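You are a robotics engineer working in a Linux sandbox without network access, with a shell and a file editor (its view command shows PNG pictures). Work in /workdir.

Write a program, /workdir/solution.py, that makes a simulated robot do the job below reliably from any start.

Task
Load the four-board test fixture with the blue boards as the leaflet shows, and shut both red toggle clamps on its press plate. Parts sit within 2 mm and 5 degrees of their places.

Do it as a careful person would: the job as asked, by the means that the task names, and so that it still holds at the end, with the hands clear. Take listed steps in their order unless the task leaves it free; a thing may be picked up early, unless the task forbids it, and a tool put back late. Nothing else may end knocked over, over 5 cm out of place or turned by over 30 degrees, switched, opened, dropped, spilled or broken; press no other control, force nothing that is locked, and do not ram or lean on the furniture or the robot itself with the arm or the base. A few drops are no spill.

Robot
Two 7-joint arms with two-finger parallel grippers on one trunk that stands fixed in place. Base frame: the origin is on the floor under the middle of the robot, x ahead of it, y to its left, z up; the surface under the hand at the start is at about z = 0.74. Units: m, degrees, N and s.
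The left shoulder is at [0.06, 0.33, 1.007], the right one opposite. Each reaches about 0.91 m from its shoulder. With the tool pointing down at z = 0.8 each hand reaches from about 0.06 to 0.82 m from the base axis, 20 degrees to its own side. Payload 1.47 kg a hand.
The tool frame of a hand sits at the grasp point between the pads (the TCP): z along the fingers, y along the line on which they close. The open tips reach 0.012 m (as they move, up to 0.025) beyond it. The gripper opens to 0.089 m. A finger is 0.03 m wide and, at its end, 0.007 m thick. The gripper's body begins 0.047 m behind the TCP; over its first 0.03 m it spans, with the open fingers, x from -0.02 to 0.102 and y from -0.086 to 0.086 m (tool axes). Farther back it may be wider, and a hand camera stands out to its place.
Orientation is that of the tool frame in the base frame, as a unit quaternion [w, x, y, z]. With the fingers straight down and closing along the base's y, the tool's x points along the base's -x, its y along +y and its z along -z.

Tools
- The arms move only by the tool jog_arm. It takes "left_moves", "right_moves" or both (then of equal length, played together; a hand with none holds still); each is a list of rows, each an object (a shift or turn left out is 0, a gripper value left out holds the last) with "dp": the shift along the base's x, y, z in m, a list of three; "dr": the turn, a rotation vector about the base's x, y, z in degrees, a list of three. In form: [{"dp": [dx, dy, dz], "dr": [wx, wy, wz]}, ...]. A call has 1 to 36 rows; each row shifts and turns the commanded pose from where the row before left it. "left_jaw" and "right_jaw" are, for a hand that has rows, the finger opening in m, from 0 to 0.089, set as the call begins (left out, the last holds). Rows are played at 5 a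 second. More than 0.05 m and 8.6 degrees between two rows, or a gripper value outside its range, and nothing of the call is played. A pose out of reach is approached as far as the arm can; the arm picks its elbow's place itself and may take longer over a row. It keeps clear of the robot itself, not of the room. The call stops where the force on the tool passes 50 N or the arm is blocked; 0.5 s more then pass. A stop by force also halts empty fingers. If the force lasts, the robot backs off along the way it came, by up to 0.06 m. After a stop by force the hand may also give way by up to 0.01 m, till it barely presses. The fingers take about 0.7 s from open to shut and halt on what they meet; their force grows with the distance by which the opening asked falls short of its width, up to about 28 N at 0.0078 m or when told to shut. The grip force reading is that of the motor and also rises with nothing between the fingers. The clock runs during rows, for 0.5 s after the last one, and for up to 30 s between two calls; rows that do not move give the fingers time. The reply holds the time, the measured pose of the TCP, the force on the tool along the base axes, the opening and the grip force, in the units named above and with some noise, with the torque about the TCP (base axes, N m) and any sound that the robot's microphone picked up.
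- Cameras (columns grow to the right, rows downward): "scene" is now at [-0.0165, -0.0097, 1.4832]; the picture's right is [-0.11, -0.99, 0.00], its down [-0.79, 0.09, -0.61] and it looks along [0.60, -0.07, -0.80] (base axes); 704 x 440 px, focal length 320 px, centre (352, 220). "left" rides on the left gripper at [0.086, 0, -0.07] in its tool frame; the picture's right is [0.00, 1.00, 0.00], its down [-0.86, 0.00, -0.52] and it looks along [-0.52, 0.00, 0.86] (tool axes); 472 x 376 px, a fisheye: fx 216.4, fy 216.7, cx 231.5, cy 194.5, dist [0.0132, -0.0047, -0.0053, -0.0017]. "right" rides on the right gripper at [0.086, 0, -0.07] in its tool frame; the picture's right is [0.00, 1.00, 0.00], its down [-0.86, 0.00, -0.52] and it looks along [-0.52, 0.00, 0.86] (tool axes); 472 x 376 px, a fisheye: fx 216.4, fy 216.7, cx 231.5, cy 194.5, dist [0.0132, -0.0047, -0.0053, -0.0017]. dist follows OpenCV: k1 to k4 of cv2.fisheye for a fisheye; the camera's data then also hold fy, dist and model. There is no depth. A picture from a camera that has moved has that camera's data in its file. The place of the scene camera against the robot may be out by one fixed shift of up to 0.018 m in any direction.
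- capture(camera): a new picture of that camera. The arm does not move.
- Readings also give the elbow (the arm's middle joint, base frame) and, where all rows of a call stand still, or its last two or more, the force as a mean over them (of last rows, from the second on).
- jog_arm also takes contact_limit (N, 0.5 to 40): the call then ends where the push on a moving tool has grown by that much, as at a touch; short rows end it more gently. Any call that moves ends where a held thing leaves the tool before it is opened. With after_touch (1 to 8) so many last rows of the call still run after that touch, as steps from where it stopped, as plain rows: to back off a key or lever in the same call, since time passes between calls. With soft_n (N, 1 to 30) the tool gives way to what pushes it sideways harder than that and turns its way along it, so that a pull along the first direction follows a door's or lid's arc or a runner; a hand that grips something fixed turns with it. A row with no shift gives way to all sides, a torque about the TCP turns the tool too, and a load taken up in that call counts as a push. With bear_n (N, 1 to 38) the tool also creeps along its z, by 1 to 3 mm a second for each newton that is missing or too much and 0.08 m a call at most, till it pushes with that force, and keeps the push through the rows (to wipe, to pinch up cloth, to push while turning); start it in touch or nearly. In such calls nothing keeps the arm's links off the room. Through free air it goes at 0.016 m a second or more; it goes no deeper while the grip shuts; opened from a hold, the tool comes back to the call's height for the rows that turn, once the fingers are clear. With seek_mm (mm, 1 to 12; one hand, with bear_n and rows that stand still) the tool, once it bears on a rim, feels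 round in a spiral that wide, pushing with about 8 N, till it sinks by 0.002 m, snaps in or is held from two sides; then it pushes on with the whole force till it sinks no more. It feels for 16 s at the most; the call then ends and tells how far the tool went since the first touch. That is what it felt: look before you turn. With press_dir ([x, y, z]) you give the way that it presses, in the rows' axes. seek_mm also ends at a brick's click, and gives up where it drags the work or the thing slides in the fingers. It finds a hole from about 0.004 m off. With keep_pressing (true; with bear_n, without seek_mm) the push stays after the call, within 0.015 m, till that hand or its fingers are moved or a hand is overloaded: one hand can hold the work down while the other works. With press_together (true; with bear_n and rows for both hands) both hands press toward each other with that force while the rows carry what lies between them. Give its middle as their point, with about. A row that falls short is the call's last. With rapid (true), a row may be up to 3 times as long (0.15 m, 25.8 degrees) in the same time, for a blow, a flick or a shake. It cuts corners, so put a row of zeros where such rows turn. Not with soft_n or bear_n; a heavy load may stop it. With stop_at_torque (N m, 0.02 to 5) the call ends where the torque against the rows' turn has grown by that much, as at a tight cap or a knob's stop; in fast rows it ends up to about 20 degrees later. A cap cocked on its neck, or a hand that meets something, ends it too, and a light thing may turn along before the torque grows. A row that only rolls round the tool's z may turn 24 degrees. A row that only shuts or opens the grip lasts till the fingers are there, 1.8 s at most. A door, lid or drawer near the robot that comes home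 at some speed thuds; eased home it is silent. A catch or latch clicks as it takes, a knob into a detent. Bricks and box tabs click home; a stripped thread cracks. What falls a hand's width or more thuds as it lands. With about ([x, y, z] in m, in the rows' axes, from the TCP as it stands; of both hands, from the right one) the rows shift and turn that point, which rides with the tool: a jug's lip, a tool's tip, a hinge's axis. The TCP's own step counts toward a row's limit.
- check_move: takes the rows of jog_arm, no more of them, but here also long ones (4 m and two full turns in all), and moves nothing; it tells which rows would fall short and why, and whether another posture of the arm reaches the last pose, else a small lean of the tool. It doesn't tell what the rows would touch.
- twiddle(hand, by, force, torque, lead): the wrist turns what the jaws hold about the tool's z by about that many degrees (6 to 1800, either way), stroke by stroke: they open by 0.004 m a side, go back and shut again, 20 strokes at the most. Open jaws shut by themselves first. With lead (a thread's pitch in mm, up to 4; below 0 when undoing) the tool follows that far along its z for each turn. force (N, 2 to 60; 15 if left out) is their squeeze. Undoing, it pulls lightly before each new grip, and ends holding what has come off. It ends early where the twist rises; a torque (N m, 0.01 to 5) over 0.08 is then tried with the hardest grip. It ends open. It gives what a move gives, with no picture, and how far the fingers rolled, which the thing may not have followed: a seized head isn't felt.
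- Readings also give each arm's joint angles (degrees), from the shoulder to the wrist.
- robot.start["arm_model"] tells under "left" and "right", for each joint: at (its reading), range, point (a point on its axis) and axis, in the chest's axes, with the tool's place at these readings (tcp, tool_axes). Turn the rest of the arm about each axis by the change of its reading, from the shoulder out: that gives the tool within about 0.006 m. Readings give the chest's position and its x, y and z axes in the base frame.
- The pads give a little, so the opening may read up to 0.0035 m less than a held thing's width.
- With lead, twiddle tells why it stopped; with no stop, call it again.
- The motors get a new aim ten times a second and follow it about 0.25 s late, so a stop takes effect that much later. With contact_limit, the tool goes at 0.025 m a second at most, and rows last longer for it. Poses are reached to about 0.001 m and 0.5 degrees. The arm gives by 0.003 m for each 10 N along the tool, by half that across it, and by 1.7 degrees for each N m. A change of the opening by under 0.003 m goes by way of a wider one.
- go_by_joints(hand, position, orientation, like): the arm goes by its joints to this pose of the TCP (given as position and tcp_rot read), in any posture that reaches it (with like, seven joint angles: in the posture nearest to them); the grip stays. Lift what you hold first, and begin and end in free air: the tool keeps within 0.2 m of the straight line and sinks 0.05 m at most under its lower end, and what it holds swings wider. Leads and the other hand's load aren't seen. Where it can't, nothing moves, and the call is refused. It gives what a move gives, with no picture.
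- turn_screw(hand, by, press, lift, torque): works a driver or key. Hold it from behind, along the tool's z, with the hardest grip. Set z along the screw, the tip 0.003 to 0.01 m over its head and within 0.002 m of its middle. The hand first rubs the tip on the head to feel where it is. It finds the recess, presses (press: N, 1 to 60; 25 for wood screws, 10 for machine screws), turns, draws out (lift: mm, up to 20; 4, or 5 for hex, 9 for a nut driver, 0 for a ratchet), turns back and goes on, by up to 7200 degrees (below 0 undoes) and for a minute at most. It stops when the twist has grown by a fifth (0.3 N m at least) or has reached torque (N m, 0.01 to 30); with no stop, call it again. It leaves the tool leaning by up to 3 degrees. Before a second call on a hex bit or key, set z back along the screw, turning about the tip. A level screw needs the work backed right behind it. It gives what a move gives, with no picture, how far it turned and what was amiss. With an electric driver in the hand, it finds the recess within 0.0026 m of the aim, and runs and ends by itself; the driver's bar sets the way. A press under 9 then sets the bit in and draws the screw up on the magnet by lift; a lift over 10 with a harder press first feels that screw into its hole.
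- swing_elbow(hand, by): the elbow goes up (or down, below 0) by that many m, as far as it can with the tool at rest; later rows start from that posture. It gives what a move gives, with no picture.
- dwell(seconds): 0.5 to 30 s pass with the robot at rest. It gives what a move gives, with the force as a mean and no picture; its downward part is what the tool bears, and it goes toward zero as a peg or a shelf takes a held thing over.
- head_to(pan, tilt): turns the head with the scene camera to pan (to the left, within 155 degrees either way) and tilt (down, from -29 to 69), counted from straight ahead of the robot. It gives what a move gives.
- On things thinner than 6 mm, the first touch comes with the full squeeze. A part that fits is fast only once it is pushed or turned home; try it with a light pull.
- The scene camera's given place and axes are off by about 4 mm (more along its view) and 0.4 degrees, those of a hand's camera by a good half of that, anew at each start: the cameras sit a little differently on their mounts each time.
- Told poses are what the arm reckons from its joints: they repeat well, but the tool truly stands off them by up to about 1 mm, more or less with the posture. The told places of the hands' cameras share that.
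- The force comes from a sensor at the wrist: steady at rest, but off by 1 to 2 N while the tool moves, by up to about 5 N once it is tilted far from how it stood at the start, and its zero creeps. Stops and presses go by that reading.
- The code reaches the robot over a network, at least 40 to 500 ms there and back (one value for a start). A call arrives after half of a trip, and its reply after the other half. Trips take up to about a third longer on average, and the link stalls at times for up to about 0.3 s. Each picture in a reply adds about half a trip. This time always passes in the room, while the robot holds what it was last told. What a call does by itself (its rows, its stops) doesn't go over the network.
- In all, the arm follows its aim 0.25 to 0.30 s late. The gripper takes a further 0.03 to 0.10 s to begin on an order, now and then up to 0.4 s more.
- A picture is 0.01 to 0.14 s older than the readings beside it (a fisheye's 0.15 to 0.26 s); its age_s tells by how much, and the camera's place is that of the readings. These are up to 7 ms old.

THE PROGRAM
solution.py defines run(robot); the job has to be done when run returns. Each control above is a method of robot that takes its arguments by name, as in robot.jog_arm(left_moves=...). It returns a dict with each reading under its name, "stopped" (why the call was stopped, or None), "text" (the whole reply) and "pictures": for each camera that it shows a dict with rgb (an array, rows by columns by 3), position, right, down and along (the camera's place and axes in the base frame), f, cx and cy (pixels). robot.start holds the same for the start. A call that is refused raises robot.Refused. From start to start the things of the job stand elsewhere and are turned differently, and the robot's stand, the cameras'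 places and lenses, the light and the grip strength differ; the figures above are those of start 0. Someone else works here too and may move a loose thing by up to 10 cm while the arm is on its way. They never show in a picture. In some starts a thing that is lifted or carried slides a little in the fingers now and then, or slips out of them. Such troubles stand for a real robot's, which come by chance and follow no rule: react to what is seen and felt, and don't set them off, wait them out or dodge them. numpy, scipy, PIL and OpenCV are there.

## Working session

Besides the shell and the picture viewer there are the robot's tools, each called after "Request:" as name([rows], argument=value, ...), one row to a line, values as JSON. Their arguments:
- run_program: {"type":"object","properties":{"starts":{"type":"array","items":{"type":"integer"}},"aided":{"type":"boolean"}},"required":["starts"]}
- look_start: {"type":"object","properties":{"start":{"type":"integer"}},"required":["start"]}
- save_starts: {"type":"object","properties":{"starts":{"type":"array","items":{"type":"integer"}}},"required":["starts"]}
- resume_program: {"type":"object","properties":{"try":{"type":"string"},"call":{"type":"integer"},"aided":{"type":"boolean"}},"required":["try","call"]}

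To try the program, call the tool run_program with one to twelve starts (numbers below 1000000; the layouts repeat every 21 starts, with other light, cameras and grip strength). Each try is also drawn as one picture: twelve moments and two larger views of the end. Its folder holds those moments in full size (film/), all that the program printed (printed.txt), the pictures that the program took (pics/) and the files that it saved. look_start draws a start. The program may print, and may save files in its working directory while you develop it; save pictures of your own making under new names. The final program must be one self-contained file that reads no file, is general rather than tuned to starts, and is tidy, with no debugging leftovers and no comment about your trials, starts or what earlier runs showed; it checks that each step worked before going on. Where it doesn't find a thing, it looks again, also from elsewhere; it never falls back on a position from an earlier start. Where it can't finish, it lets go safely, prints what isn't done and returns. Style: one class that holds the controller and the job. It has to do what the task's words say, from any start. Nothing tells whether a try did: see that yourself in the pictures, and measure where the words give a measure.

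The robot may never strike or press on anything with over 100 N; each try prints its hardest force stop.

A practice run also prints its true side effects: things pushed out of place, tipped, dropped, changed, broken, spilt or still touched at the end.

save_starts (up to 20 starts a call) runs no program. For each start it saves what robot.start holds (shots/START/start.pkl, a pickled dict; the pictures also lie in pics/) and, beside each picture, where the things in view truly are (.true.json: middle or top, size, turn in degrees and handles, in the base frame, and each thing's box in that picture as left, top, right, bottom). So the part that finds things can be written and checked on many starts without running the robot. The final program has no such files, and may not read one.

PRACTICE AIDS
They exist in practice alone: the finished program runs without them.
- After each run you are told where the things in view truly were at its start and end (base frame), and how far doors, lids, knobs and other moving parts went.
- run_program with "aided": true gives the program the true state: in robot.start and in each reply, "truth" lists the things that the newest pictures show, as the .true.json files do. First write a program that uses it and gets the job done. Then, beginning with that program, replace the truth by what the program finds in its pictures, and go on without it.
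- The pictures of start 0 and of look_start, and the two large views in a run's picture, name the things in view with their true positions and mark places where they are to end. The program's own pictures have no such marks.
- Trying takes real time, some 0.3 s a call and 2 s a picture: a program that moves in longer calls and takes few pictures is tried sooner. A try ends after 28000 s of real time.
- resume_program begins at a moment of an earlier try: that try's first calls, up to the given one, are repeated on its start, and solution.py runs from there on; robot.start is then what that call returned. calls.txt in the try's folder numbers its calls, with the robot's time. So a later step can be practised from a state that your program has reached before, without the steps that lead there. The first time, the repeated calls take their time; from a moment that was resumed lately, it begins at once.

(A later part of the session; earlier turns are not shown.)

```bash
cd /workdir && cat src/d_*.py src/e_*.py
```

```text
# ------------------------------------------------------------------ the arms

def make_arm(description, chest):
    axes = unit(np.array(description['axis'], float)) @ chest[:3, :3].T
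    points = apply(chest, description['point'])
    return SimpleNamespace(
        at=np.radians(description['at']), limits=np.radians(description['range']), axes=axes, points=points,
        cross=np.cross(np.eye(3), axes[:, None]), shoulder=points[0], fence=-1.0,
        tool=chest @ pose(description['tcp'], np.array(description['tool_axes'], float).T))


def forward(arm, joints):
    """For rows of joint angles: the tool's poses, and the axes and points of the joints."""
    frames = np.tile(np.eye(4), (len(joints), 1, 1))
    axes, points = np.zeros((2, len(joints), 7, 3))
    for k in range(7):
        axes[:, k] = frames[:, :3, :3] @ arm.axes[k]
        points[:, k] = frames[:, :3, :3] @ arm.points[k] + frames[:, :3, 3]
        angle, cross = (joints[:, k] - arm.at[k])[:, None, None], arm.cross[k]
        step = np.tile(np.eye(4), (len(joints), 1, 1))
        step[:, :3, :3] += np.sin(angle) * cross + (1 - np.cos(angle)) * (cross @ cross)
        step[:, :3, 3] = arm.points[k] - step[:, :3, :3] @ arm.points[k]
        frames = frames @ step
    return frames @ arm.tool, axes, points


def nudge(arm, joints, targets, free=np.ones(7)):
    """The least step of the free joints (radians) toward the poses, and how far off the tool was before it."""
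    frames, axes, points = forward(arm, joints)
    spin = Rotation.from_matrix(targets[:, :3, :3] @ frames[:, :3, :3].transpose(0, 2, 1)).as_rotvec()
    miss = np.c_[targets[:, :3, 3] - frames[:, :3, 3], 0.3 * spin]
    slope = np.concatenate([np.cross(axes, frames[:, None, :3, 3] - points), 0.3 * axes], 2) * free[:, None]
    step = (slope @ np.linalg.solve(slope.transpose(0, 2, 1) @ slope + 1e-4 * np.eye(6), miss[..., None]))[..., 0]
    return step / np.maximum(1, np.abs(step).max(1, keepdims=True) / 0.4), np.linalg.norm(miss, axis=1)


def leeway(arm, joints):
    """How far the joints stay within their comfortable bounds (degrees), and elbow and wrist off the fence (mm)."""
    fence = 1000 * (forward(arm, np.radians(joints))[2][:, 3:5, 1] - arm.fence - (0.135, 0.115))
    return np.c_[joints[:, 3] - 35, 160 - joints[:, 3], 100 - np.abs(joints[:, 4]), joints[:, 5] - 5,
                 166 - np.abs(joints[:, 6]), 100 - np.abs(joints[:, 0]), fence]


def solve(arm, targets, slack=0):
    """Joint angles (degrees) that reach the poses with the elbow up, and their strain (inf: out of bounds)."""
    targets = np.asarray(targets)
    wrists = targets[:, :3, 3] - 0.25 * targets[:, :3, 2] - arm.shoulder
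    joints = np.tile(np.radians([0.0, 20, 0, 95, 0, 65, 0]), (len(targets), 1))
    joints[:, 0] = np.arctan2(wrists[:, 1], wrists[:, 0]) * np.sign(arm.axes[0, 2])
    local = np.einsum('nji,nj->ni', forward(arm, joints)[0][:, :3, :3], targets[:, :3, 0])
    joints[:, 6] = np.arctan2(local[:, 1], local[:, 0]) * np.sign(arm.axes[6] @ arm.tool[:3, 2])
    for _ in range(18):
        step, miss = nudge(arm, joints, targets, np.arange(7) != 2)
        joints += step
        joints[:, 3] = np.clip(joints[:, 3], np.radians(28), np.radians(175))
    joints = (np.degrees(joints) + 180) % 360 - 180
    spare = leeway(arm, joints)
    strain = (np.clip(1 - spare / 25, 0, None) ** 2).sum(1)
    return joints, np.where((miss < 5e-4) & (spare.min(1) > -slack), strain, np.inf)


def follow(arm, joints, tools):
    """The joint angles (degrees) through which the robot, moving them as little as it can, takes the tool."""
    joints, result = np.radians([joints]), []
    for tool in tools:
        for _ in range(3):
            joints = joints + nudge(arm, joints, tool[None])[0]
        result.append(np.degrees(joints[0]))
    return np.array(result)


def unfold(arm, tools, level):
    """Tool poses, turned by level, as rows of position, tilt (a rotation vector) and roll the way the wrist can go."""
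    frames = np.array(tools) @ level
    axes = np.cross(-UP, frames[:, :3, 2])
    tilts = unit(axes) * np.arctan2(np.linalg.norm(axes, axis=1), -frames[:, 2, 2])[:, None]
    rest = DOWN[:3, :3] @ Rotation.from_rotvec(-tilts).as_matrix() @ frames[:, :3, :3]
    rolls = np.arctan2(rest[:, 1, 0], rest[:, 0, 0])
    wrist = np.radians(solve(arm, tools)[0][:, 6]) * np.sign(arm.axes[6] @ arm.tool[:3, 2])
    rolls += 2 * np.pi * np.round((wrist - wrist[0] - rolls + rolls[0]) / (2 * np.pi))
    return np.c_[frames[:, :3, 3], tilts, rolls]


def stretch(first, last, level, step, degrees):
    """Evenly spaced tool poses from after the first unfolded pose to the last."""
    change = last - first
    angle = np.degrees(np.linalg.norm(change[3:6]) + abs(change[6]))
    count = int(np.ceil(max(np.linalg.norm(change[:3]) / step, angle / degrees, 1e-6)))
    states = first + np.outer(np.arange(1, count + 1) / count, change)
    frames = np.tile(np.eye(4), (count, 1, 1))
    frames[:, :3, 3] = states[:, :3]
    frames[:, :3, :3] = (Rotation.from_rotvec(states[:, 3:6]).as_matrix() @ DOWN[:3, :3]
                         @ Rotation.from_rotvec(states[:, 6:] * UP).as_matrix())
    return list(frames @ level.T)


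# ------------------------------------------------------------------ keeping clear

CORNERS = np.array([(x, y, z) for x in SIDES for y in SIDES for z in SIDES], float)
EXITS = [UP] + [UP + slope * turn('z', a)[:3, 0] for slope in (0.35, 0.8) for a in range(0, 360, 45)]


def solid(boxes, wire=False):
    """Boxes as arrays, with their corners or, for a wire frame, with points along their edges too."""
    points = [apply(middle, CORNERS * half) for middle, half in boxes]
    if wire:
        points += [apply(middle, outline(box(*half), ANY, 0.01)[:, :3]) for middle, half in boxes]
    points = np.vstack(points)
    return SimpleNamespace(into=np.array([inverse(middle)[:3] for middle, _ in boxes]).transpose(1, 0, 2),
                           halves=np.array([half for _, half in boxes], np.float32).T[..., None],
                           points=np.vstack([points.T, np.ones(len(points))]).astype(np.float32))


def distance(body, frame, other):
    """The least distance, along a box's axes, from the body's points at this pose to the other's boxes."""
    local = ((other.into.reshape(-1, 4) @ frame).astype(np.float32) @ body.points).reshape(3, -1, body.points.shape[1])
    local = np.abs(local, out=local)
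    local -= other.halves
    return float(local.max(0).min())


def clearance(tool, body, room):
    return min(distance(body, tool, room), distance(room, inverse(tool), body))


def underside(frame, body):
    return (frame[2] @ body.points).min()


def tightness(spare):
    return 2.5 * max(0, 1 - spare / 0.008) ** 2 if spare > 0.001 else np.inf


def under(point, boxes, margin):
    """Whether the point, seen from above, lies in one of the boxes."""
    return hidden(np.array([point - UP * 0.3]), point + UP * 0.1, placed(np.eye(4), boxes, margin))[0]


def gripper(width, load=()):
    return solid([*finger_boxes(width), *PALM, *WRIST, *load], wire=True)


def way_out(tool, body, room, rise, exits=EXITS):
    """The steepest way up from the pose that stays clear: its direction, and its least clearance."""
    best = UP, -np.inf
    for way in exits:
        spare = np.inf
        for height in np.arange(0.015, rise + 0.01, 0.015):
            spare = min(spare, clearance(shift(*way * height) @ tool, body, room))
            if spare < best[1]:
                break
        if spare > best[1] + 0.001:
            best = way, spare
        if spare > 0.008:
            break
    return best


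def route(arm, start, goal, body, room, floor, in_hand=None, pace=0.035, detour=None):
    """The lowest clear way between two poses that stays above the floor, as rows of poses; None if there is none.

    A held thing that is level at both ends stays level. The detour is a shift to begin with, if that is possible.
    """
    level = np.eye(4)
    if in_hand is not None and max(lean(start @ in_hand), lean(goal @ in_hand)) < 20:
        level = pose(rotation=in_hand[:3, :3]) @ DOWN
    ends = [(end[:3, 3], clearance(end, body, room) - 0.001) for end in (start, goal)]
    lowest = floor + max(end[2, 3] - underside(end, body) for end in (start, goal))
    first, last = unfold(arm, [start, goal], level)
    outs = [way_out(end, body, room, 0.12)[0] for end in (start, goal)]
    front = np.array([-0.12, 0, 0, 0, 0, 0, 0])

    def clear(a, b, margin):
        return all(clearance(tool, body, room) > min(
            margin, *(spare + max(0, np.linalg.norm(tool[:2, 3] - at[:2]) - 0.03) / 10 for at, spare in ends))
            for tool in stretch(a, b, level, 0.012, 7))

    def ways():
        near = (np.abs(last - first) < (0.05, 0.05, 1, 0.5, 0.5, 1, 0.7)).all()
        if near or (detour is None and min(first[2], last[2]) > lowest):
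            yield first, last
        for height in lowest + np.array([0, 0.015, 0.03, 0.05, 0.07, 0.1, 0.13, 0.17, 0.22]):
            a, b = (end + np.r_[out * max(height - end[2], 0), 0, 0, 0, 0] for end, out in zip((first, last), outs))
            if detour is not None:
                yield first, a, a + np.r_[detour, 0, 0, 0, 0], b, last
                yield first, a, np.r_[a[:3] + detour, b[3:]], b, last
            for middle in ([], [np.r_[a[:3], b[3:]]], [b + front], [a + front], [a + front, b + front]):
                yield first, a, *middle, b, last

    for margin, way in ((margin, way) for margin in (0.012, 0.006, 0.003) for way in ways()):
        legs = [(a, b) for a, b in zip(way, way[1:]) if np.abs(b - a).max() > 1e-4]
        if all(clear(a, b, margin) for a, b in legs):
            rows = [tool for a, b in legs for tool in stretch(a, b, level, pace, 8) + stretch(b, b, level, 1, 1)] + [goal]
            joints, strain = solve(arm, rows, slack=8)
            if np.isfinite(strain).all() and np.abs(np.diff(joints, axis=0)).max(initial=0) < 45:
                return rows
    return None


def viewpoint(point, away, spin):
    """The tool's pose with this orientation that shows the point in the free part of its camera's picture."""
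    return shift(*point - apply(spin @ CAMERA, away * unit(np.array([0, -0.22, 1])))) @ spin


# ------------------------------------------------------------------ finding the parts

LYING = (0.01, 0.01, 0.002, 0.5, 0.5, 5)
LOOSE = (0.01, 0.01, 0.008, 10, 10, 5)
TUMBLED = (0.015, 0.015, 0.015, 12, 12, 8)
STANDING = (0.003, 0.003, 0.001, 0.2, 0.2, 2)
FIXED = (0.0015, 0.0015, 0.0007, 0.15, 0.15, 0.4)
IN_HAND = (0.003, 0.003, 0.003, 4, 4, 3)
CELL = 0.003


def plan_view(view, height):
    """The picture as a map of the plane at this height: its points, and its colours against those of the mat."""
    points = np.stack(np.meshgrid(np.arange(0.1, 1.0, CELL), np.arange(-0.8, 0.8, CELL), [height]), -1)[:, :, 0]
    pixels = project(view, points)
    inside = in_picture(view, pixels)
    colours = sample(view.rgb, pixels)
    green = inside & (2 * colours[..., 1] - colours[..., 0] - colours[..., 2] > 0.12)
    mat = np.median(colours[green], 0) if green.any() else np.ones(3)
    return points, np.where(inside[..., None], colours / mat, 1.0)


def spread(mask, size):
    return cv2.GaussianBlur(mask.astype(np.float32), (0, 0), size / CELL)


def colour_spots(model, view, height):
    """Places at this height where the colours suggest the part, the likeliest first."""
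    points, colours = plan_view(view, height)
    red, green, blue = np.moveaxis(colours / (colours.mean(2, keepdims=True) + 0.1), 2, 0)
    light = colours.mean(2)
    if model is BOARD:
        mask = ndimage.binary_closing((blue - green > 0.2) & (blue - red > 0.1), np.ones((11, 11)))
        score = spread(mask, 0.016) - spread(mask, 0.05)
    elif model is NEST:
        brown = (red - green > 0.35) & (red - blue > 0.35)
        score = 3 * spread((light < 0.6) & (red - blue < 0.3), 0.012) * (spread(brown, 0.035) - 0.3)
    elif model is PLATE:
        pale = (blue - green > 0.04) & (blue - red > -0.04) & (blue - green < 0.3) & (light > 0.7)
        score = 4 * spread(light < 0.7, 0.018) * (spread(pale, 0.035) - 0.2)
    elif model is HOLDER:
        score = spread(light < 0.7, 0.016) - 1.5 * spread(light < 0.7, 0.05)
    else:
        redness = np.maximum(red - green - np.maximum(green - blue, 0), 0)
        score = spread(redness, 0.005) - spread(redness, 0.02)
    peaks = (score == ndimage.maximum_filter(score, 15)) & (score > 0.1)
    spots = points[peaks][np.argsort(-score[peaks])]
    return spots[in_sight(view, spots)]


def settle(model, guesses, views, radius, freedom, blockers=(), tries=3, reaches=(3, 3, 2, 2, 1.5), besides=()):
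    """The best fit near the guessed poses that is none of the poses besides."""
    def new(frame):
        return all(gap(frame, other)[0] > 0.008 for other in besides)

    starts = [frame for _, frame in sweep(model, guesses, views, radius, blockers) if new(frame)][:tries]
    fits = [fit(model, frame, views, freedom, reaches, blockers) for frame in starts]
    return max((found for found in fits if new(found.frame)), key=lambda found: found.quality,
               default=SimpleNamespace(frame=guesses[0], quality=0.0, count=0))


def settle_tumbled(model, spot, view, blockers, besides):
    """The best fit of a part that may lie tilted and on other things, on the line of sight to a spot on the bench."""
    def varied(frame, rises, tilts, turns):
        mark = apply(frame, model.mark * UP)
        sight = view.frame[:3, 3] - mark
        leans = [shift()] + [turn('z', a) @ turn('x', tilt) @ turn('z', -a)
                             for tilt, step in tilts for a in range(0, 360, step)]
        return [shift(*mark + sight * rise / sight[2]) @ tilted @ pose(rotation=frame[:3, :3]) @ turn('z', a)
                @ shift(z=-model.mark) for rise in rises for tilted in leans for a in turns]

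    guesses = varied(shift(*spot), (0.005, 0.03, 0.055), ((20, 60), (42, 30)), range(0, 360, 15))
    best = settle(model, guesses, [view], 0.026, TUMBLED, blockers, 12, (8, 6, 4, 3, 3, 2, 2, 1.5), besides)
    for _ in range(2):
        guesses = varied(best.frame, (-0.012, 0, 0.012), ((8, 60),), (-5, 0, 5))
        found = settle(model, guesses, [view], 0.01, TUMBLED, blockers, 5, (4, 3, 3, 2, 2, 1.5), besides)
        best = max(best, found, key=lambda result: result.quality)
    return best
```

```bash
cd /workdir && sed -n 1,420p src/f_job.py
```

```text
# ------------------------------------------------------------------ the controller and the job

HANDS = ('left', 'right')
WIDE = 0.089
HOVER = 0.045
MOST_TROUBLES = 20
TRIALS = [(0, 0), (0, 0), (0.001, 0), (-0.001, 0), (0, 0.001), (0, -0.001)]
PARKING = {hand: shift(0.34, side * 0.35, 1.06) @ turn('x', 180) for hand, side in zip(HANDS, (1, -1))}
ROUND_THE_BENCH = [(0, -0.22), (-0.28, -0.25), (-0.42, -0.1), (-0.27, 0.03), (0, 0), (0.27, 0.05), (0.42, -0.1),
                   (0.28, -0.25)]


class FixtureLoader:
    """Loads the fixture with one hand at a time while the other is parked. A step that fails raises RuntimeError."""

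    def __init__(self, robot):
        self.robot, self.readings = robot, robot.start
        chest = pose(robot.start['chest position'], np.array(robot.start['chest axes'], float).T)
        self.arms = {hand: make_arm(robot.start['arm_model'][hand], chest) for hand in HANDS}
        self.mounts = {camera: np.eye(4) for camera in (*HANDS, 'scene')}
        self.aims = {hand: self.tool(hand) for hand in HANDS}
        self.heard = ''
        self.hand = None
        self.held = None
        self.fixture = None
        self.fixture_by = {}
        self.levers = {side: CLAMP_OPEN for side in SIDES}
        self.things = []
        self.lost = []
        self.inspected = True

    # ---- readings and moves

    def call(self, control, **arguments):
        try:
            reply = getattr(self.robot, control)(**arguments)
        except self.robot.Refused as refusal:
            raise RuntimeError(f'{control} was refused: {refusal}') from refusal
        if 'left_position' in reply:
            self.readings = reply
        self.heard += str(reply.get('heard', ''))
        return reply

    def tool(self, hand=None):
        hand = hand or self.hand
        w, x, y, z = self.readings[f'{hand}_tcp_rot']
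        return pose(self.readings[f'{hand}_position'], Rotation.from_quat((x, y, z, w)).as_matrix())

    def width(self, hand=None):
        return self.readings[f'{hand or self.hand}_grip_width']

    def joints(self):
        return np.array(self.readings[f'{self.hand}_joint angles'], float)

    def play(self, poses, jaw=None, **options):
        """Moves the working hand through the poses, one a row; tells why it stopped early, or None.

        Rows count from the commanded pose, which is tracked here: it is steadier than the measured one.
        """
        hand = self.hand
        if jaw is not None:
            options[f'{hand}_jaw'] = jaw
        for first in range(0, len(poses), 36):
            part = poses[first:first + 36]
            options[f'{hand}_moves'] = [{'dp': (b[:3, 3] - a[:3, 3]).tolist(), 'dr': rotation_between(a, b).tolist()}
                                        for a, b in zip([self.aims[hand], *part], part)]
            stopped = self.call('jog_arm', **options)['stopped']
            astray = stopped or 'bear_n' in options or gap(part[-1], self.tool())[0] > 0.01
            self.aims[hand] = self.tool() if astray else part[-1]
            if self.held and self.width() < 0.5 * self.held.grasp.width:
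                thing, self.held = self.held, None
                thing.frame = self.tool() @ thing.in_hand
                self.lose(thing)
                raise RuntimeError(f'the {thing.model.name} slipped out of the fingers')
            if astray:
                return stopped or 'it fell short'
        return None

    def move(self, *goals, step=0.02, **options):
        """Moves the working hand on straight lines through the goals, with a short rest at each."""
        poses = []
        for a, b in zip([self.aims[self.hand], *goals], goals):
            count = int(np.ceil(max(gap(a, b)[0] / step, gap(a, b)[1] / 5, 1e-6)))
            poses += [blend(a, b, (k + 1) / count) for k in range(count)] + [b]
        return self.play(poses, **options)

    def set_jaw(self, opening):
        self.play([self.aims[self.hand]] * 2, opening)

    def raise_elbow(self):
        self.call('swing_elbow', hand=self.hand, by=0.15)
        self.aims[self.hand] = self.tool()

    def reset_posture(self, hand):
        x, y, z, w = Rotation.from_matrix(PARKING[hand][:3, :3]).as_quat()
        self.call('go_by_joints', hand=hand, position=PARKING[hand][:3, 3].tolist(), orientation=[w, x, y, z],
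                  like=solve(self.arms[hand], [PARKING[hand]])[0][0].tolist())
        self.aims[hand] = self.tool(hand)

    def use(self, hand):
        """Makes this the working hand (or none), after parking the one that worked before."""
        if self.hand not in (hand, None):
            self.travel(PARKING[self.hand], WIDE)
            if np.abs(solve(self.arms[self.hand], [PARKING[self.hand]])[0][0] - self.joints()).max() > 20:
                self.reset_posture(self.hand)
        self.hand = hand
        if hand in self.fixture_by:
            self.adopt(self.fixture_by[hand])

    def adopt(self, fixture):
        """Takes this as the fixture's pose and moves all that is known along: each arm reckons a little differently."""
        for thing in self.things:
            thing.frame = fixture @ inverse(self.fixture) @ thing.frame
        self.fixture = fixture
        for arm in self.arms.values():
            arm.fence = apply(fixture, (FENCE_DISTANCE, 0, 0))[1]

    # ---- what is in the way

    def known(self, model):
        return [thing for thing in self.things if thing.model is model]

    def on_fixture(self, thing):
        return clearance(thing.frame, solid(thing.model.bulk, wire=True), solid(placed(self.fixture, [LOAD_SPACE]))) < 0

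    def clamps(self, without=None):
        boxes = []
        for side, angle in self.levers.items():
            boxes += clamp_boxes(side, angle < CLAMP_OPEN / 2)
            if side != without:
                boxes += placed(lever_frame(side, angle), LEVER.bulk)
        return placed(self.fixture, boxes)

    def bulks(self, without=None):
        return [body for thing in self.things if thing is not without for body in placed(thing.frame, thing.model.bulk)]

    def room(self, hand, without=None, lever=None):
        parked = placed(PARKING[HANDS[hand == 'left']], [box(0.13, 0.13, (-0.45, 0.04))])
        return solid(placed(self.fixture, STATION) + self.clamps(lever) + self.bulks(without or self.held) + parked)

    def screens(self, thing=None):
        """The boxes that may hide this thing, or the fixture, from a camera."""
        return self.clamps() + placed(self.fixture, [box(0.158, 0.083, (-FIXTURE_HEIGHT, -0.002))]) + self.bulks(thing)

    def floor(self):
        """The height above which a hand travels; it is greater while a part may stand anywhere."""
        return self.fixture[2, 3] + (0.085 if self.lost else 0.033)

    def way(self, hand, start, goal, width, thing=None, in_hand=None):
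        """Rows of poses for this hand with this load, or None. A post is not carried along the fixture's back edge."""
        arm, room = self.arms[hand], self.room(hand, thing)
        if thing is None:
            return route(arm, start, goal, gripper(width), room, self.floor())
        behind = (inverse(self.fixture) @ start)[1, 3] - BUSHES[0][1]
        detour = -behind * self.fixture[:3, 1] if thing.model is POST and behind > 0.015 else None
        return route(arm, start, goal, gripper(width, placed(in_hand, thing.model.bulk)), room, self.floor(), in_hand,
                     0.01 if thing.model is POST else 0.02, detour)

    def travel(self, goal, jaw=None):
        """Takes the working hand round everything to the goal, raising its elbow where that would stray."""
        hand, arm = self.hand, self.arms[self.hand]
        rows = self.way(hand, self.aims[hand], goal, max(self.width(), jaw or 0), self.held,
                        self.held and self.held.in_hand)
        if rows is None:
            raise RuntimeError(f'the {hand} hand has no clear way')

        def easy_rows():
            return np.r_[leeway(arm, follow(arm, self.joints(), rows)).min(1) < -10, True].argmax()

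        while rows:
            if easy_rows() < min(len(rows), 3):
                self.raise_elbow()
            count = max(1, easy_rows())
            stopped = self.play(rows[:count], jaw)
            if stopped:
                raise RuntimeError(f'the {hand} hand did not get there: {stopped}')
            rows = rows[count:]
        now, upright = leeway(arm, np.array([self.joints(), solve(arm, [goal])[0][0]])).min(1)
        if now < min(10, upright - 10):
            self.raise_elbow()
        if gap(self.tool(), goal)[0] > 0.006:
            raise RuntimeError(f'the {hand} hand did not get there')
        self.aims[hand] = blend(goal, self.tool(), 0.5)

    # ---- looking

    def view_of(self, camera, picture):
        blockers = []
        for hand in HANDS:
            own = finger_boxes(self.width(hand)) + PALM
            blockers += placed(self.tool(hand), own if hand == camera else own + WRIST, 0.0015)
        return make_view(picture, self.mounts[camera], blockers)

    def capture(self, camera=None):
        camera = camera or self.hand
        if self.held:
            self.held.frame = self.tool() @ self.held.in_hand
        return self.view_of(camera, self.call('capture', camera=camera)['pictures'][camera])

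    def look_at(self, point, distance, hands=HANDS, unlike=(), slant=0):
        """A picture of the point from the easiest free place that differs from those of the given views."""
        options, body = [], gripper(WIDE)
        leans = [(0, tilt) for tilt in (-15, 0, 15, 30, 45)] + [(swing, 30) for swing in (-60, 60) if slant]
        for hand in hands:
            arm, room = self.arms[hand], self.room(hand)
            outward = heading(pose(rotation=np.outer(point - arm.shoulder, (1, 0, 0))))
            tools = [viewpoint(point, distance, turn('z', outward + swing) @ turn('y', 180 - tilt) @ turn('z', roll))
                     for swing, tilt in leans for roll in range(30, 331, 30)]
            for tool, strain in zip(tools, solve(arm, tools)[1]):
                eye = tool @ CAMERA
                if np.isfinite(strain) and clearance(tool, body, room) > 0.025 and underside(tool, body) > self.floor():
                    way, angle = gap(self.tool(hand), tool)
                    steepness = np.degrees(np.arccos(unit(eye[:3, 3] - point)[2])) - slant
                    cost = strain + 2 * way + angle / 200 + (steepness / (20 if slant else 45)) ** 2
                    cost += 0.7 * (hand != self.hand) + 3 * hidden(point[None] + 0.02 * UP, eye[:3, 3], self.screens()).sum()
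                    cost += 3 * sum(gap(eye, v.frame)[1] < (180 if slant else 75) and gap(eye, v.frame)[0] < 0.8 * distance
                                    for v in unlike)
                    options.append((cost, hand, tool))
        for _, hand, tool in sorted(options, key=lambda option: option[0])[:10]:
            if self.way(hand, self.tool(hand), tool, WIDE):
                self.use(hand)
                self.travel(tool, WIDE)
                return self.capture()
        return None

    def find_fixture(self):
        """Finds the fixture roughly by its two red levers."""
        for pan, tilt in ((0, 48), (-12, 40), (12, 40), (0, 58)):
            self.call('head_to', pan=pan, tilt=tilt)
            view = self.capture('scene')
            grip = apply(lever_frame(1, CLAMP_OPEN), 0.0625 * UP)
            spots = colour_spots(LEVER, view, FIXTURE_TOP + grip[2])[:14]
            fits = []
            for left, right in ((a, b) for a in spots for b in spots if abs(a[1] - b[1] - 2 * grip[0]) < 0.04):
                angle = np.degrees(np.arctan2(*(right - left)[1::-1]))
                guesses = [shift(*(left + right)[:2] / 2, FIXTURE_TOP) @ turn('z', angle + a) for a in range(-4, 5, 2)]
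                fits.append(settle(FIXTURE, guesses, [view], 0.02, LYING))
            best = max(fits, key=lambda found: found.quality, default=None)
            if best and best.quality > 0.3:
                self.adopt(best.frame)
                return view
        raise RuntimeError('the fixture was not found')

    def find_leaflet(self, views):
        """Finds the leaflet that stands behind the fixture, so as to keep clear of it."""
        self.things = [thing for thing in self.things if thing.model is not LEAFLET]
        guesses = [self.fixture @ shift(x, 0.125, -FIXTURE_HEIGHT) @ turn('z', angle)
                   for x in np.arange(-0.16, 0.17, 0.08) for angle in range(-10, 11, 2)]
        found = settle(LEAFLET, guesses, views, 0.042, LYING, self.screens())
        self.things.append(SimpleNamespace(model=LEAFLET, frame=found.frame, seat=None))

    def calibrate(self, hand):
        """Measures the fixture from several sides, and with it the true place of the hand's camera on its mount."""
        views, places = [], []
        for away in (0.26, 0.2, 0.24, 0.28, 0.22, 0.25):
            view = self.look_at(self.fixture[:3, 3], away, [hand], views)
            if view is None:
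                continue
            guesses = [self.fixture @ turn('z', angle) for angle in range(-3, 4)]
            found = settle(FIXTURE, guesses, [view], 0.016 if views else 0.03, (0.01, 0.01, 0.01, 0.5, 0.5, 3), tries=5)
            if found.quality < 0.75:
                continue
            if not views:
                self.adopt(shift(*found.frame[:2, 3], FIXTURE_TOP) @ turn('z', heading(found.frame)))
            views.append(view)
            places.append(found.frame[:3, 3] - self.fixture[:3, 3])
            if len(views) >= 3:
                slopes = np.vstack([np.c_[np.eye(3)[:, :2], -view.told[:3, :3]] for view in views])
                x, y, *mount = np.linalg.solve(slopes.T @ slopes + 0.03 * np.eye(5), slopes.T @ np.ravel(places))
                for view in views:
                    view.frame = view.told @ pose(mount)
                found = fit(FIXTURE, shift(x, y) @ self.fixture, views, (0.005, 0.005, 3e-5, 0.005, 0.005, 1),
                            (3, 3, 2, 2, 1.5), mount_freedom=(0.004, 0.004, 0.004, 0.5, 0.5, 0.5))
                if found.quality > 0.85:
                    self.adopt(found.frame)
                    self.fixture_by[hand], self.mounts[hand] = found.frame, pose(mount) @ found.mount
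                    for view in views:
                        view.frame = view.told @ self.mounts[hand]
                    return views
        raise RuntimeError(f'the {hand} camera does not show the fixture clearly')

    # ---- searching for parts

    def lose(self, thing):
        self.things = [other for other in self.things if other is not thing]
        self.lost.append(thing)

    def note(self, model, frame):
        """Adds a thing that was found; the posts come with their holder."""
        self.things.append(SimpleNamespace(model=model, frame=frame, seat=None))
        if len(self.known(model)) == model.count:
            self.lost = [thing for thing in self.lost if thing.model is not model]
        if model is HOLDER:
            for socket in SOCKETS:
                self.note(POST, frame @ socket)

    def leads(self, model, view, level):
        """Places this high above the bench where the view suggests a part of this kind; those not yet taken first."""
        height = self.fixture[2, 3] - FIXTURE_HEIGHT + level
        spots = colour_spots(model, view, height + model.mark)
        spots = spots[~hidden(spots, view.frame[:3, 3], [*self.clamps(), *placed(self.known(LEAFLET)[0].frame, LEAFLET.bulk)])]
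        spots = spots[(np.abs(apply(inverse(self.fixture @ BENCH[0]), spots)[:, :2]) < BENCH[1][:2]).all(1)]
        taken = [body for thing in self.known(model) for body in placed(thing.frame, model.bulk, 0.006)]
        order = np.argsort(hidden(spots - (view.frame[:3, 3] - spots) / 3, view.frame[:3, 3], taken), kind='stable')
        return spots[order] - model.mark * UP

    def accept(self, model, found):
        if found.quality > 0.55 and found.count > 40 and lean(found.frame) < 70:
            self.note(model, found.frame)

    def spot(self, view, models=(BOARD, NEST, PLATE, HOLDER)):
        """Notes the parts of these kinds that the view shows lying flat on the bench and that were not known."""
        for model in models:
            for place in self.leads(model, view, 0)[:8] if len(self.known(model)) < model.count else ():
                taken = [body for thing in self.known(model) for body in placed(thing.frame, model.bulk)]
                taken += [] if model is BOARD else placed(self.fixture, STATION[1:]) + self.bulks()
                if len(self.known(model)) < model.count and not under(place, taken, 0.006):
                    self.accept(model, settle(model, [shift(*place) @ turn('z', a) for a in model.turns], [view], 0.024,
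                                              LOOSE if model is BOARD else LYING, self.screens(),
                                              besides=[thing.frame for thing in self.known(model)]))

    def spot_tumbled(self, view, model, near):
        """Notes a part of this kind that the view shows near this place, however it lies."""
        spots = [spot for spot in self.leads(model, view, 0) if np.linalg.norm(spot[:2] - near[:2]) < 0.2]
        screens = self.clamps() + placed(self.fixture, [box(0.158, 0.083, (-FIXTURE_HEIGHT, -0.002))])
        for spot in spots[:2]:
            if len(self.known(model)) < model.count:
                self.accept(model, settle_tumbled(model, spot, view, screens, [t.frame for t in self.known(model)]))

    def search(self, model):
        """Looks for the missing parts of this kind: where they were last, where the head sees some, then all over."""
        last = [np.r_[thing.frame[:2, 3], BENCH_HEIGHT + 0.02] for thing in self.lost if thing.model is model][-1:]

        def places():
            yield from last * 2
            self.use(None)
            yield from self.leads(model, self.capture('scene'), 0)[:4]
            yield from apply(self.fixture, [(x, y, -FIXTURE_HEIGHT) for x, y in ROUND_THE_BENCH])

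        views = []
        for place in places() if len(self.known(model)) < model.count else ():
            view = self.look_at(place, 0.26, unlike=views[-1:])
            if view:
                views.append(view)
                self.spot(view)
                if last or len(views) > 4:
                    self.spot_tumbled(view, model, place)
            if len(self.known(model)) == model.count:
                break

    def search_posts(self):
        self.search(HOLDER)

    # ---- checking the parts

    def measure(self, thing, view, freedom, radius, changes=(np.eye(4),)):
        """The thing's pose in the view, near where it is thought to be; None if it does not show there."""
        guesses = [thing.frame @ change for change in changes]
        found = settle(thing.model, guesses, [view], radius, freedom, self.screens(thing))
        return found.frame if found.quality > 0.5 and found.count > 20 else None

    def seats_in(self, model, view):
        """The seats for this kind of part as the view shows them, or None; those of the boards go with the nest."""
        base = self.known(NEST)[0] if model is BOARD else SimpleNamespace(model=FIXTURE, frame=self.fixture)
        found = settle(base.model, [base.frame], [view], 0.003, FIXED, self.screens(base))
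        return [found.frame @ seat for seat in model.seats] if found.quality > 0.5 and found.count > 40 else None

    def check_seat(self, thing, view):
        """Measures the thing and notes the seat in which it sits, if any; False if the view does not tell."""
        frame, seats = self.measure(thing, view, IN_HAND, 0.005), self.seats_in(thing.model, view)
        if frame is None or seats is None:
            return False
        thing.frame = frame
        thing.seat = next((k for k, seat in enumerate(seats) if np.less(gap(frame, seat), (0.0018, 2.5)).all()), None)
        return True

    def confirm_seats(self, things):
        """Looks at the things from up to three sides till each is seen in a seat; one that never shows is lost."""
        views, seen = [], []
        while things and len(views) < 3:
            views.append(self.look_at(self.fixture[:3, 3], 0.21, unlike=views))
            if views[-1] is None:
                raise RuntimeError('there is no place from which to look at the fixture')
            seen += [thing for thing in things if self.check_seat(thing, views[-1])]
            things = [thing for thing in things if thing.seat is None or all(thing is not other for other in seen)]
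        for thing in things:
            if all(thing is not other for other in seen):
                self.lose(thing)

    def inspect(self):
        """Checks anew what is in the fixture; a press plate that lies on it amiss is laid aside first."""
        for plate in filter(self.on_fixture, self.known(PLATE)):
            if gap(plate.frame, self.fixture @ PLATE.seats[0])[0] < 0.006:
                self.confirm_seats([plate])
            if plate.seat is None and self.known(PLATE):
                self.shift_to(plate, self.free_spots(plate)[:60:4])
        if not any(map(self.on_fixture, self.known(PLATE))):
            self.confirm_seats([thing for thing in self.known(NEST) + self.known(BOARD) if any(
                gap(thing.frame, self.fixture @ seat)[0] < 0.005 for seat in thing.model.seats)])
        self.inspected = not self.lost

    # ---- planning a grasp

    def holds(self, hand, model, frames, offsets):
        """The tool's poses for each pose, grasp and spin of the part, and what each costs the arm over the offsets."""
        tools = np.array([[[frame @ spin @ grasp.tool for spin in model.spins] for grasp in model.grasps]
                          for frame in frames])
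        flat = tools.reshape(-1, 4, 4)
        slant = np.degrees(np.arccos(np.clip(-flat[:, 2, 2], -1, 1)))
        strain = np.where(slant < 66, 0, np.inf)
        for offset in (np.zeros(3), *offsets):
            able = np.isfinite(strain)
            if able.any():
                further = solve(self.arms[hand], shift(*self.fixture[:3, :3] @ offset) @ flat[able])[1]
                strain[able] = np.maximum(strain[able], further)
        return tools, (strain + (slant / 50) ** 2).reshape(tools.shape[:3])

    def plan(self, thing, goals, entry):
```

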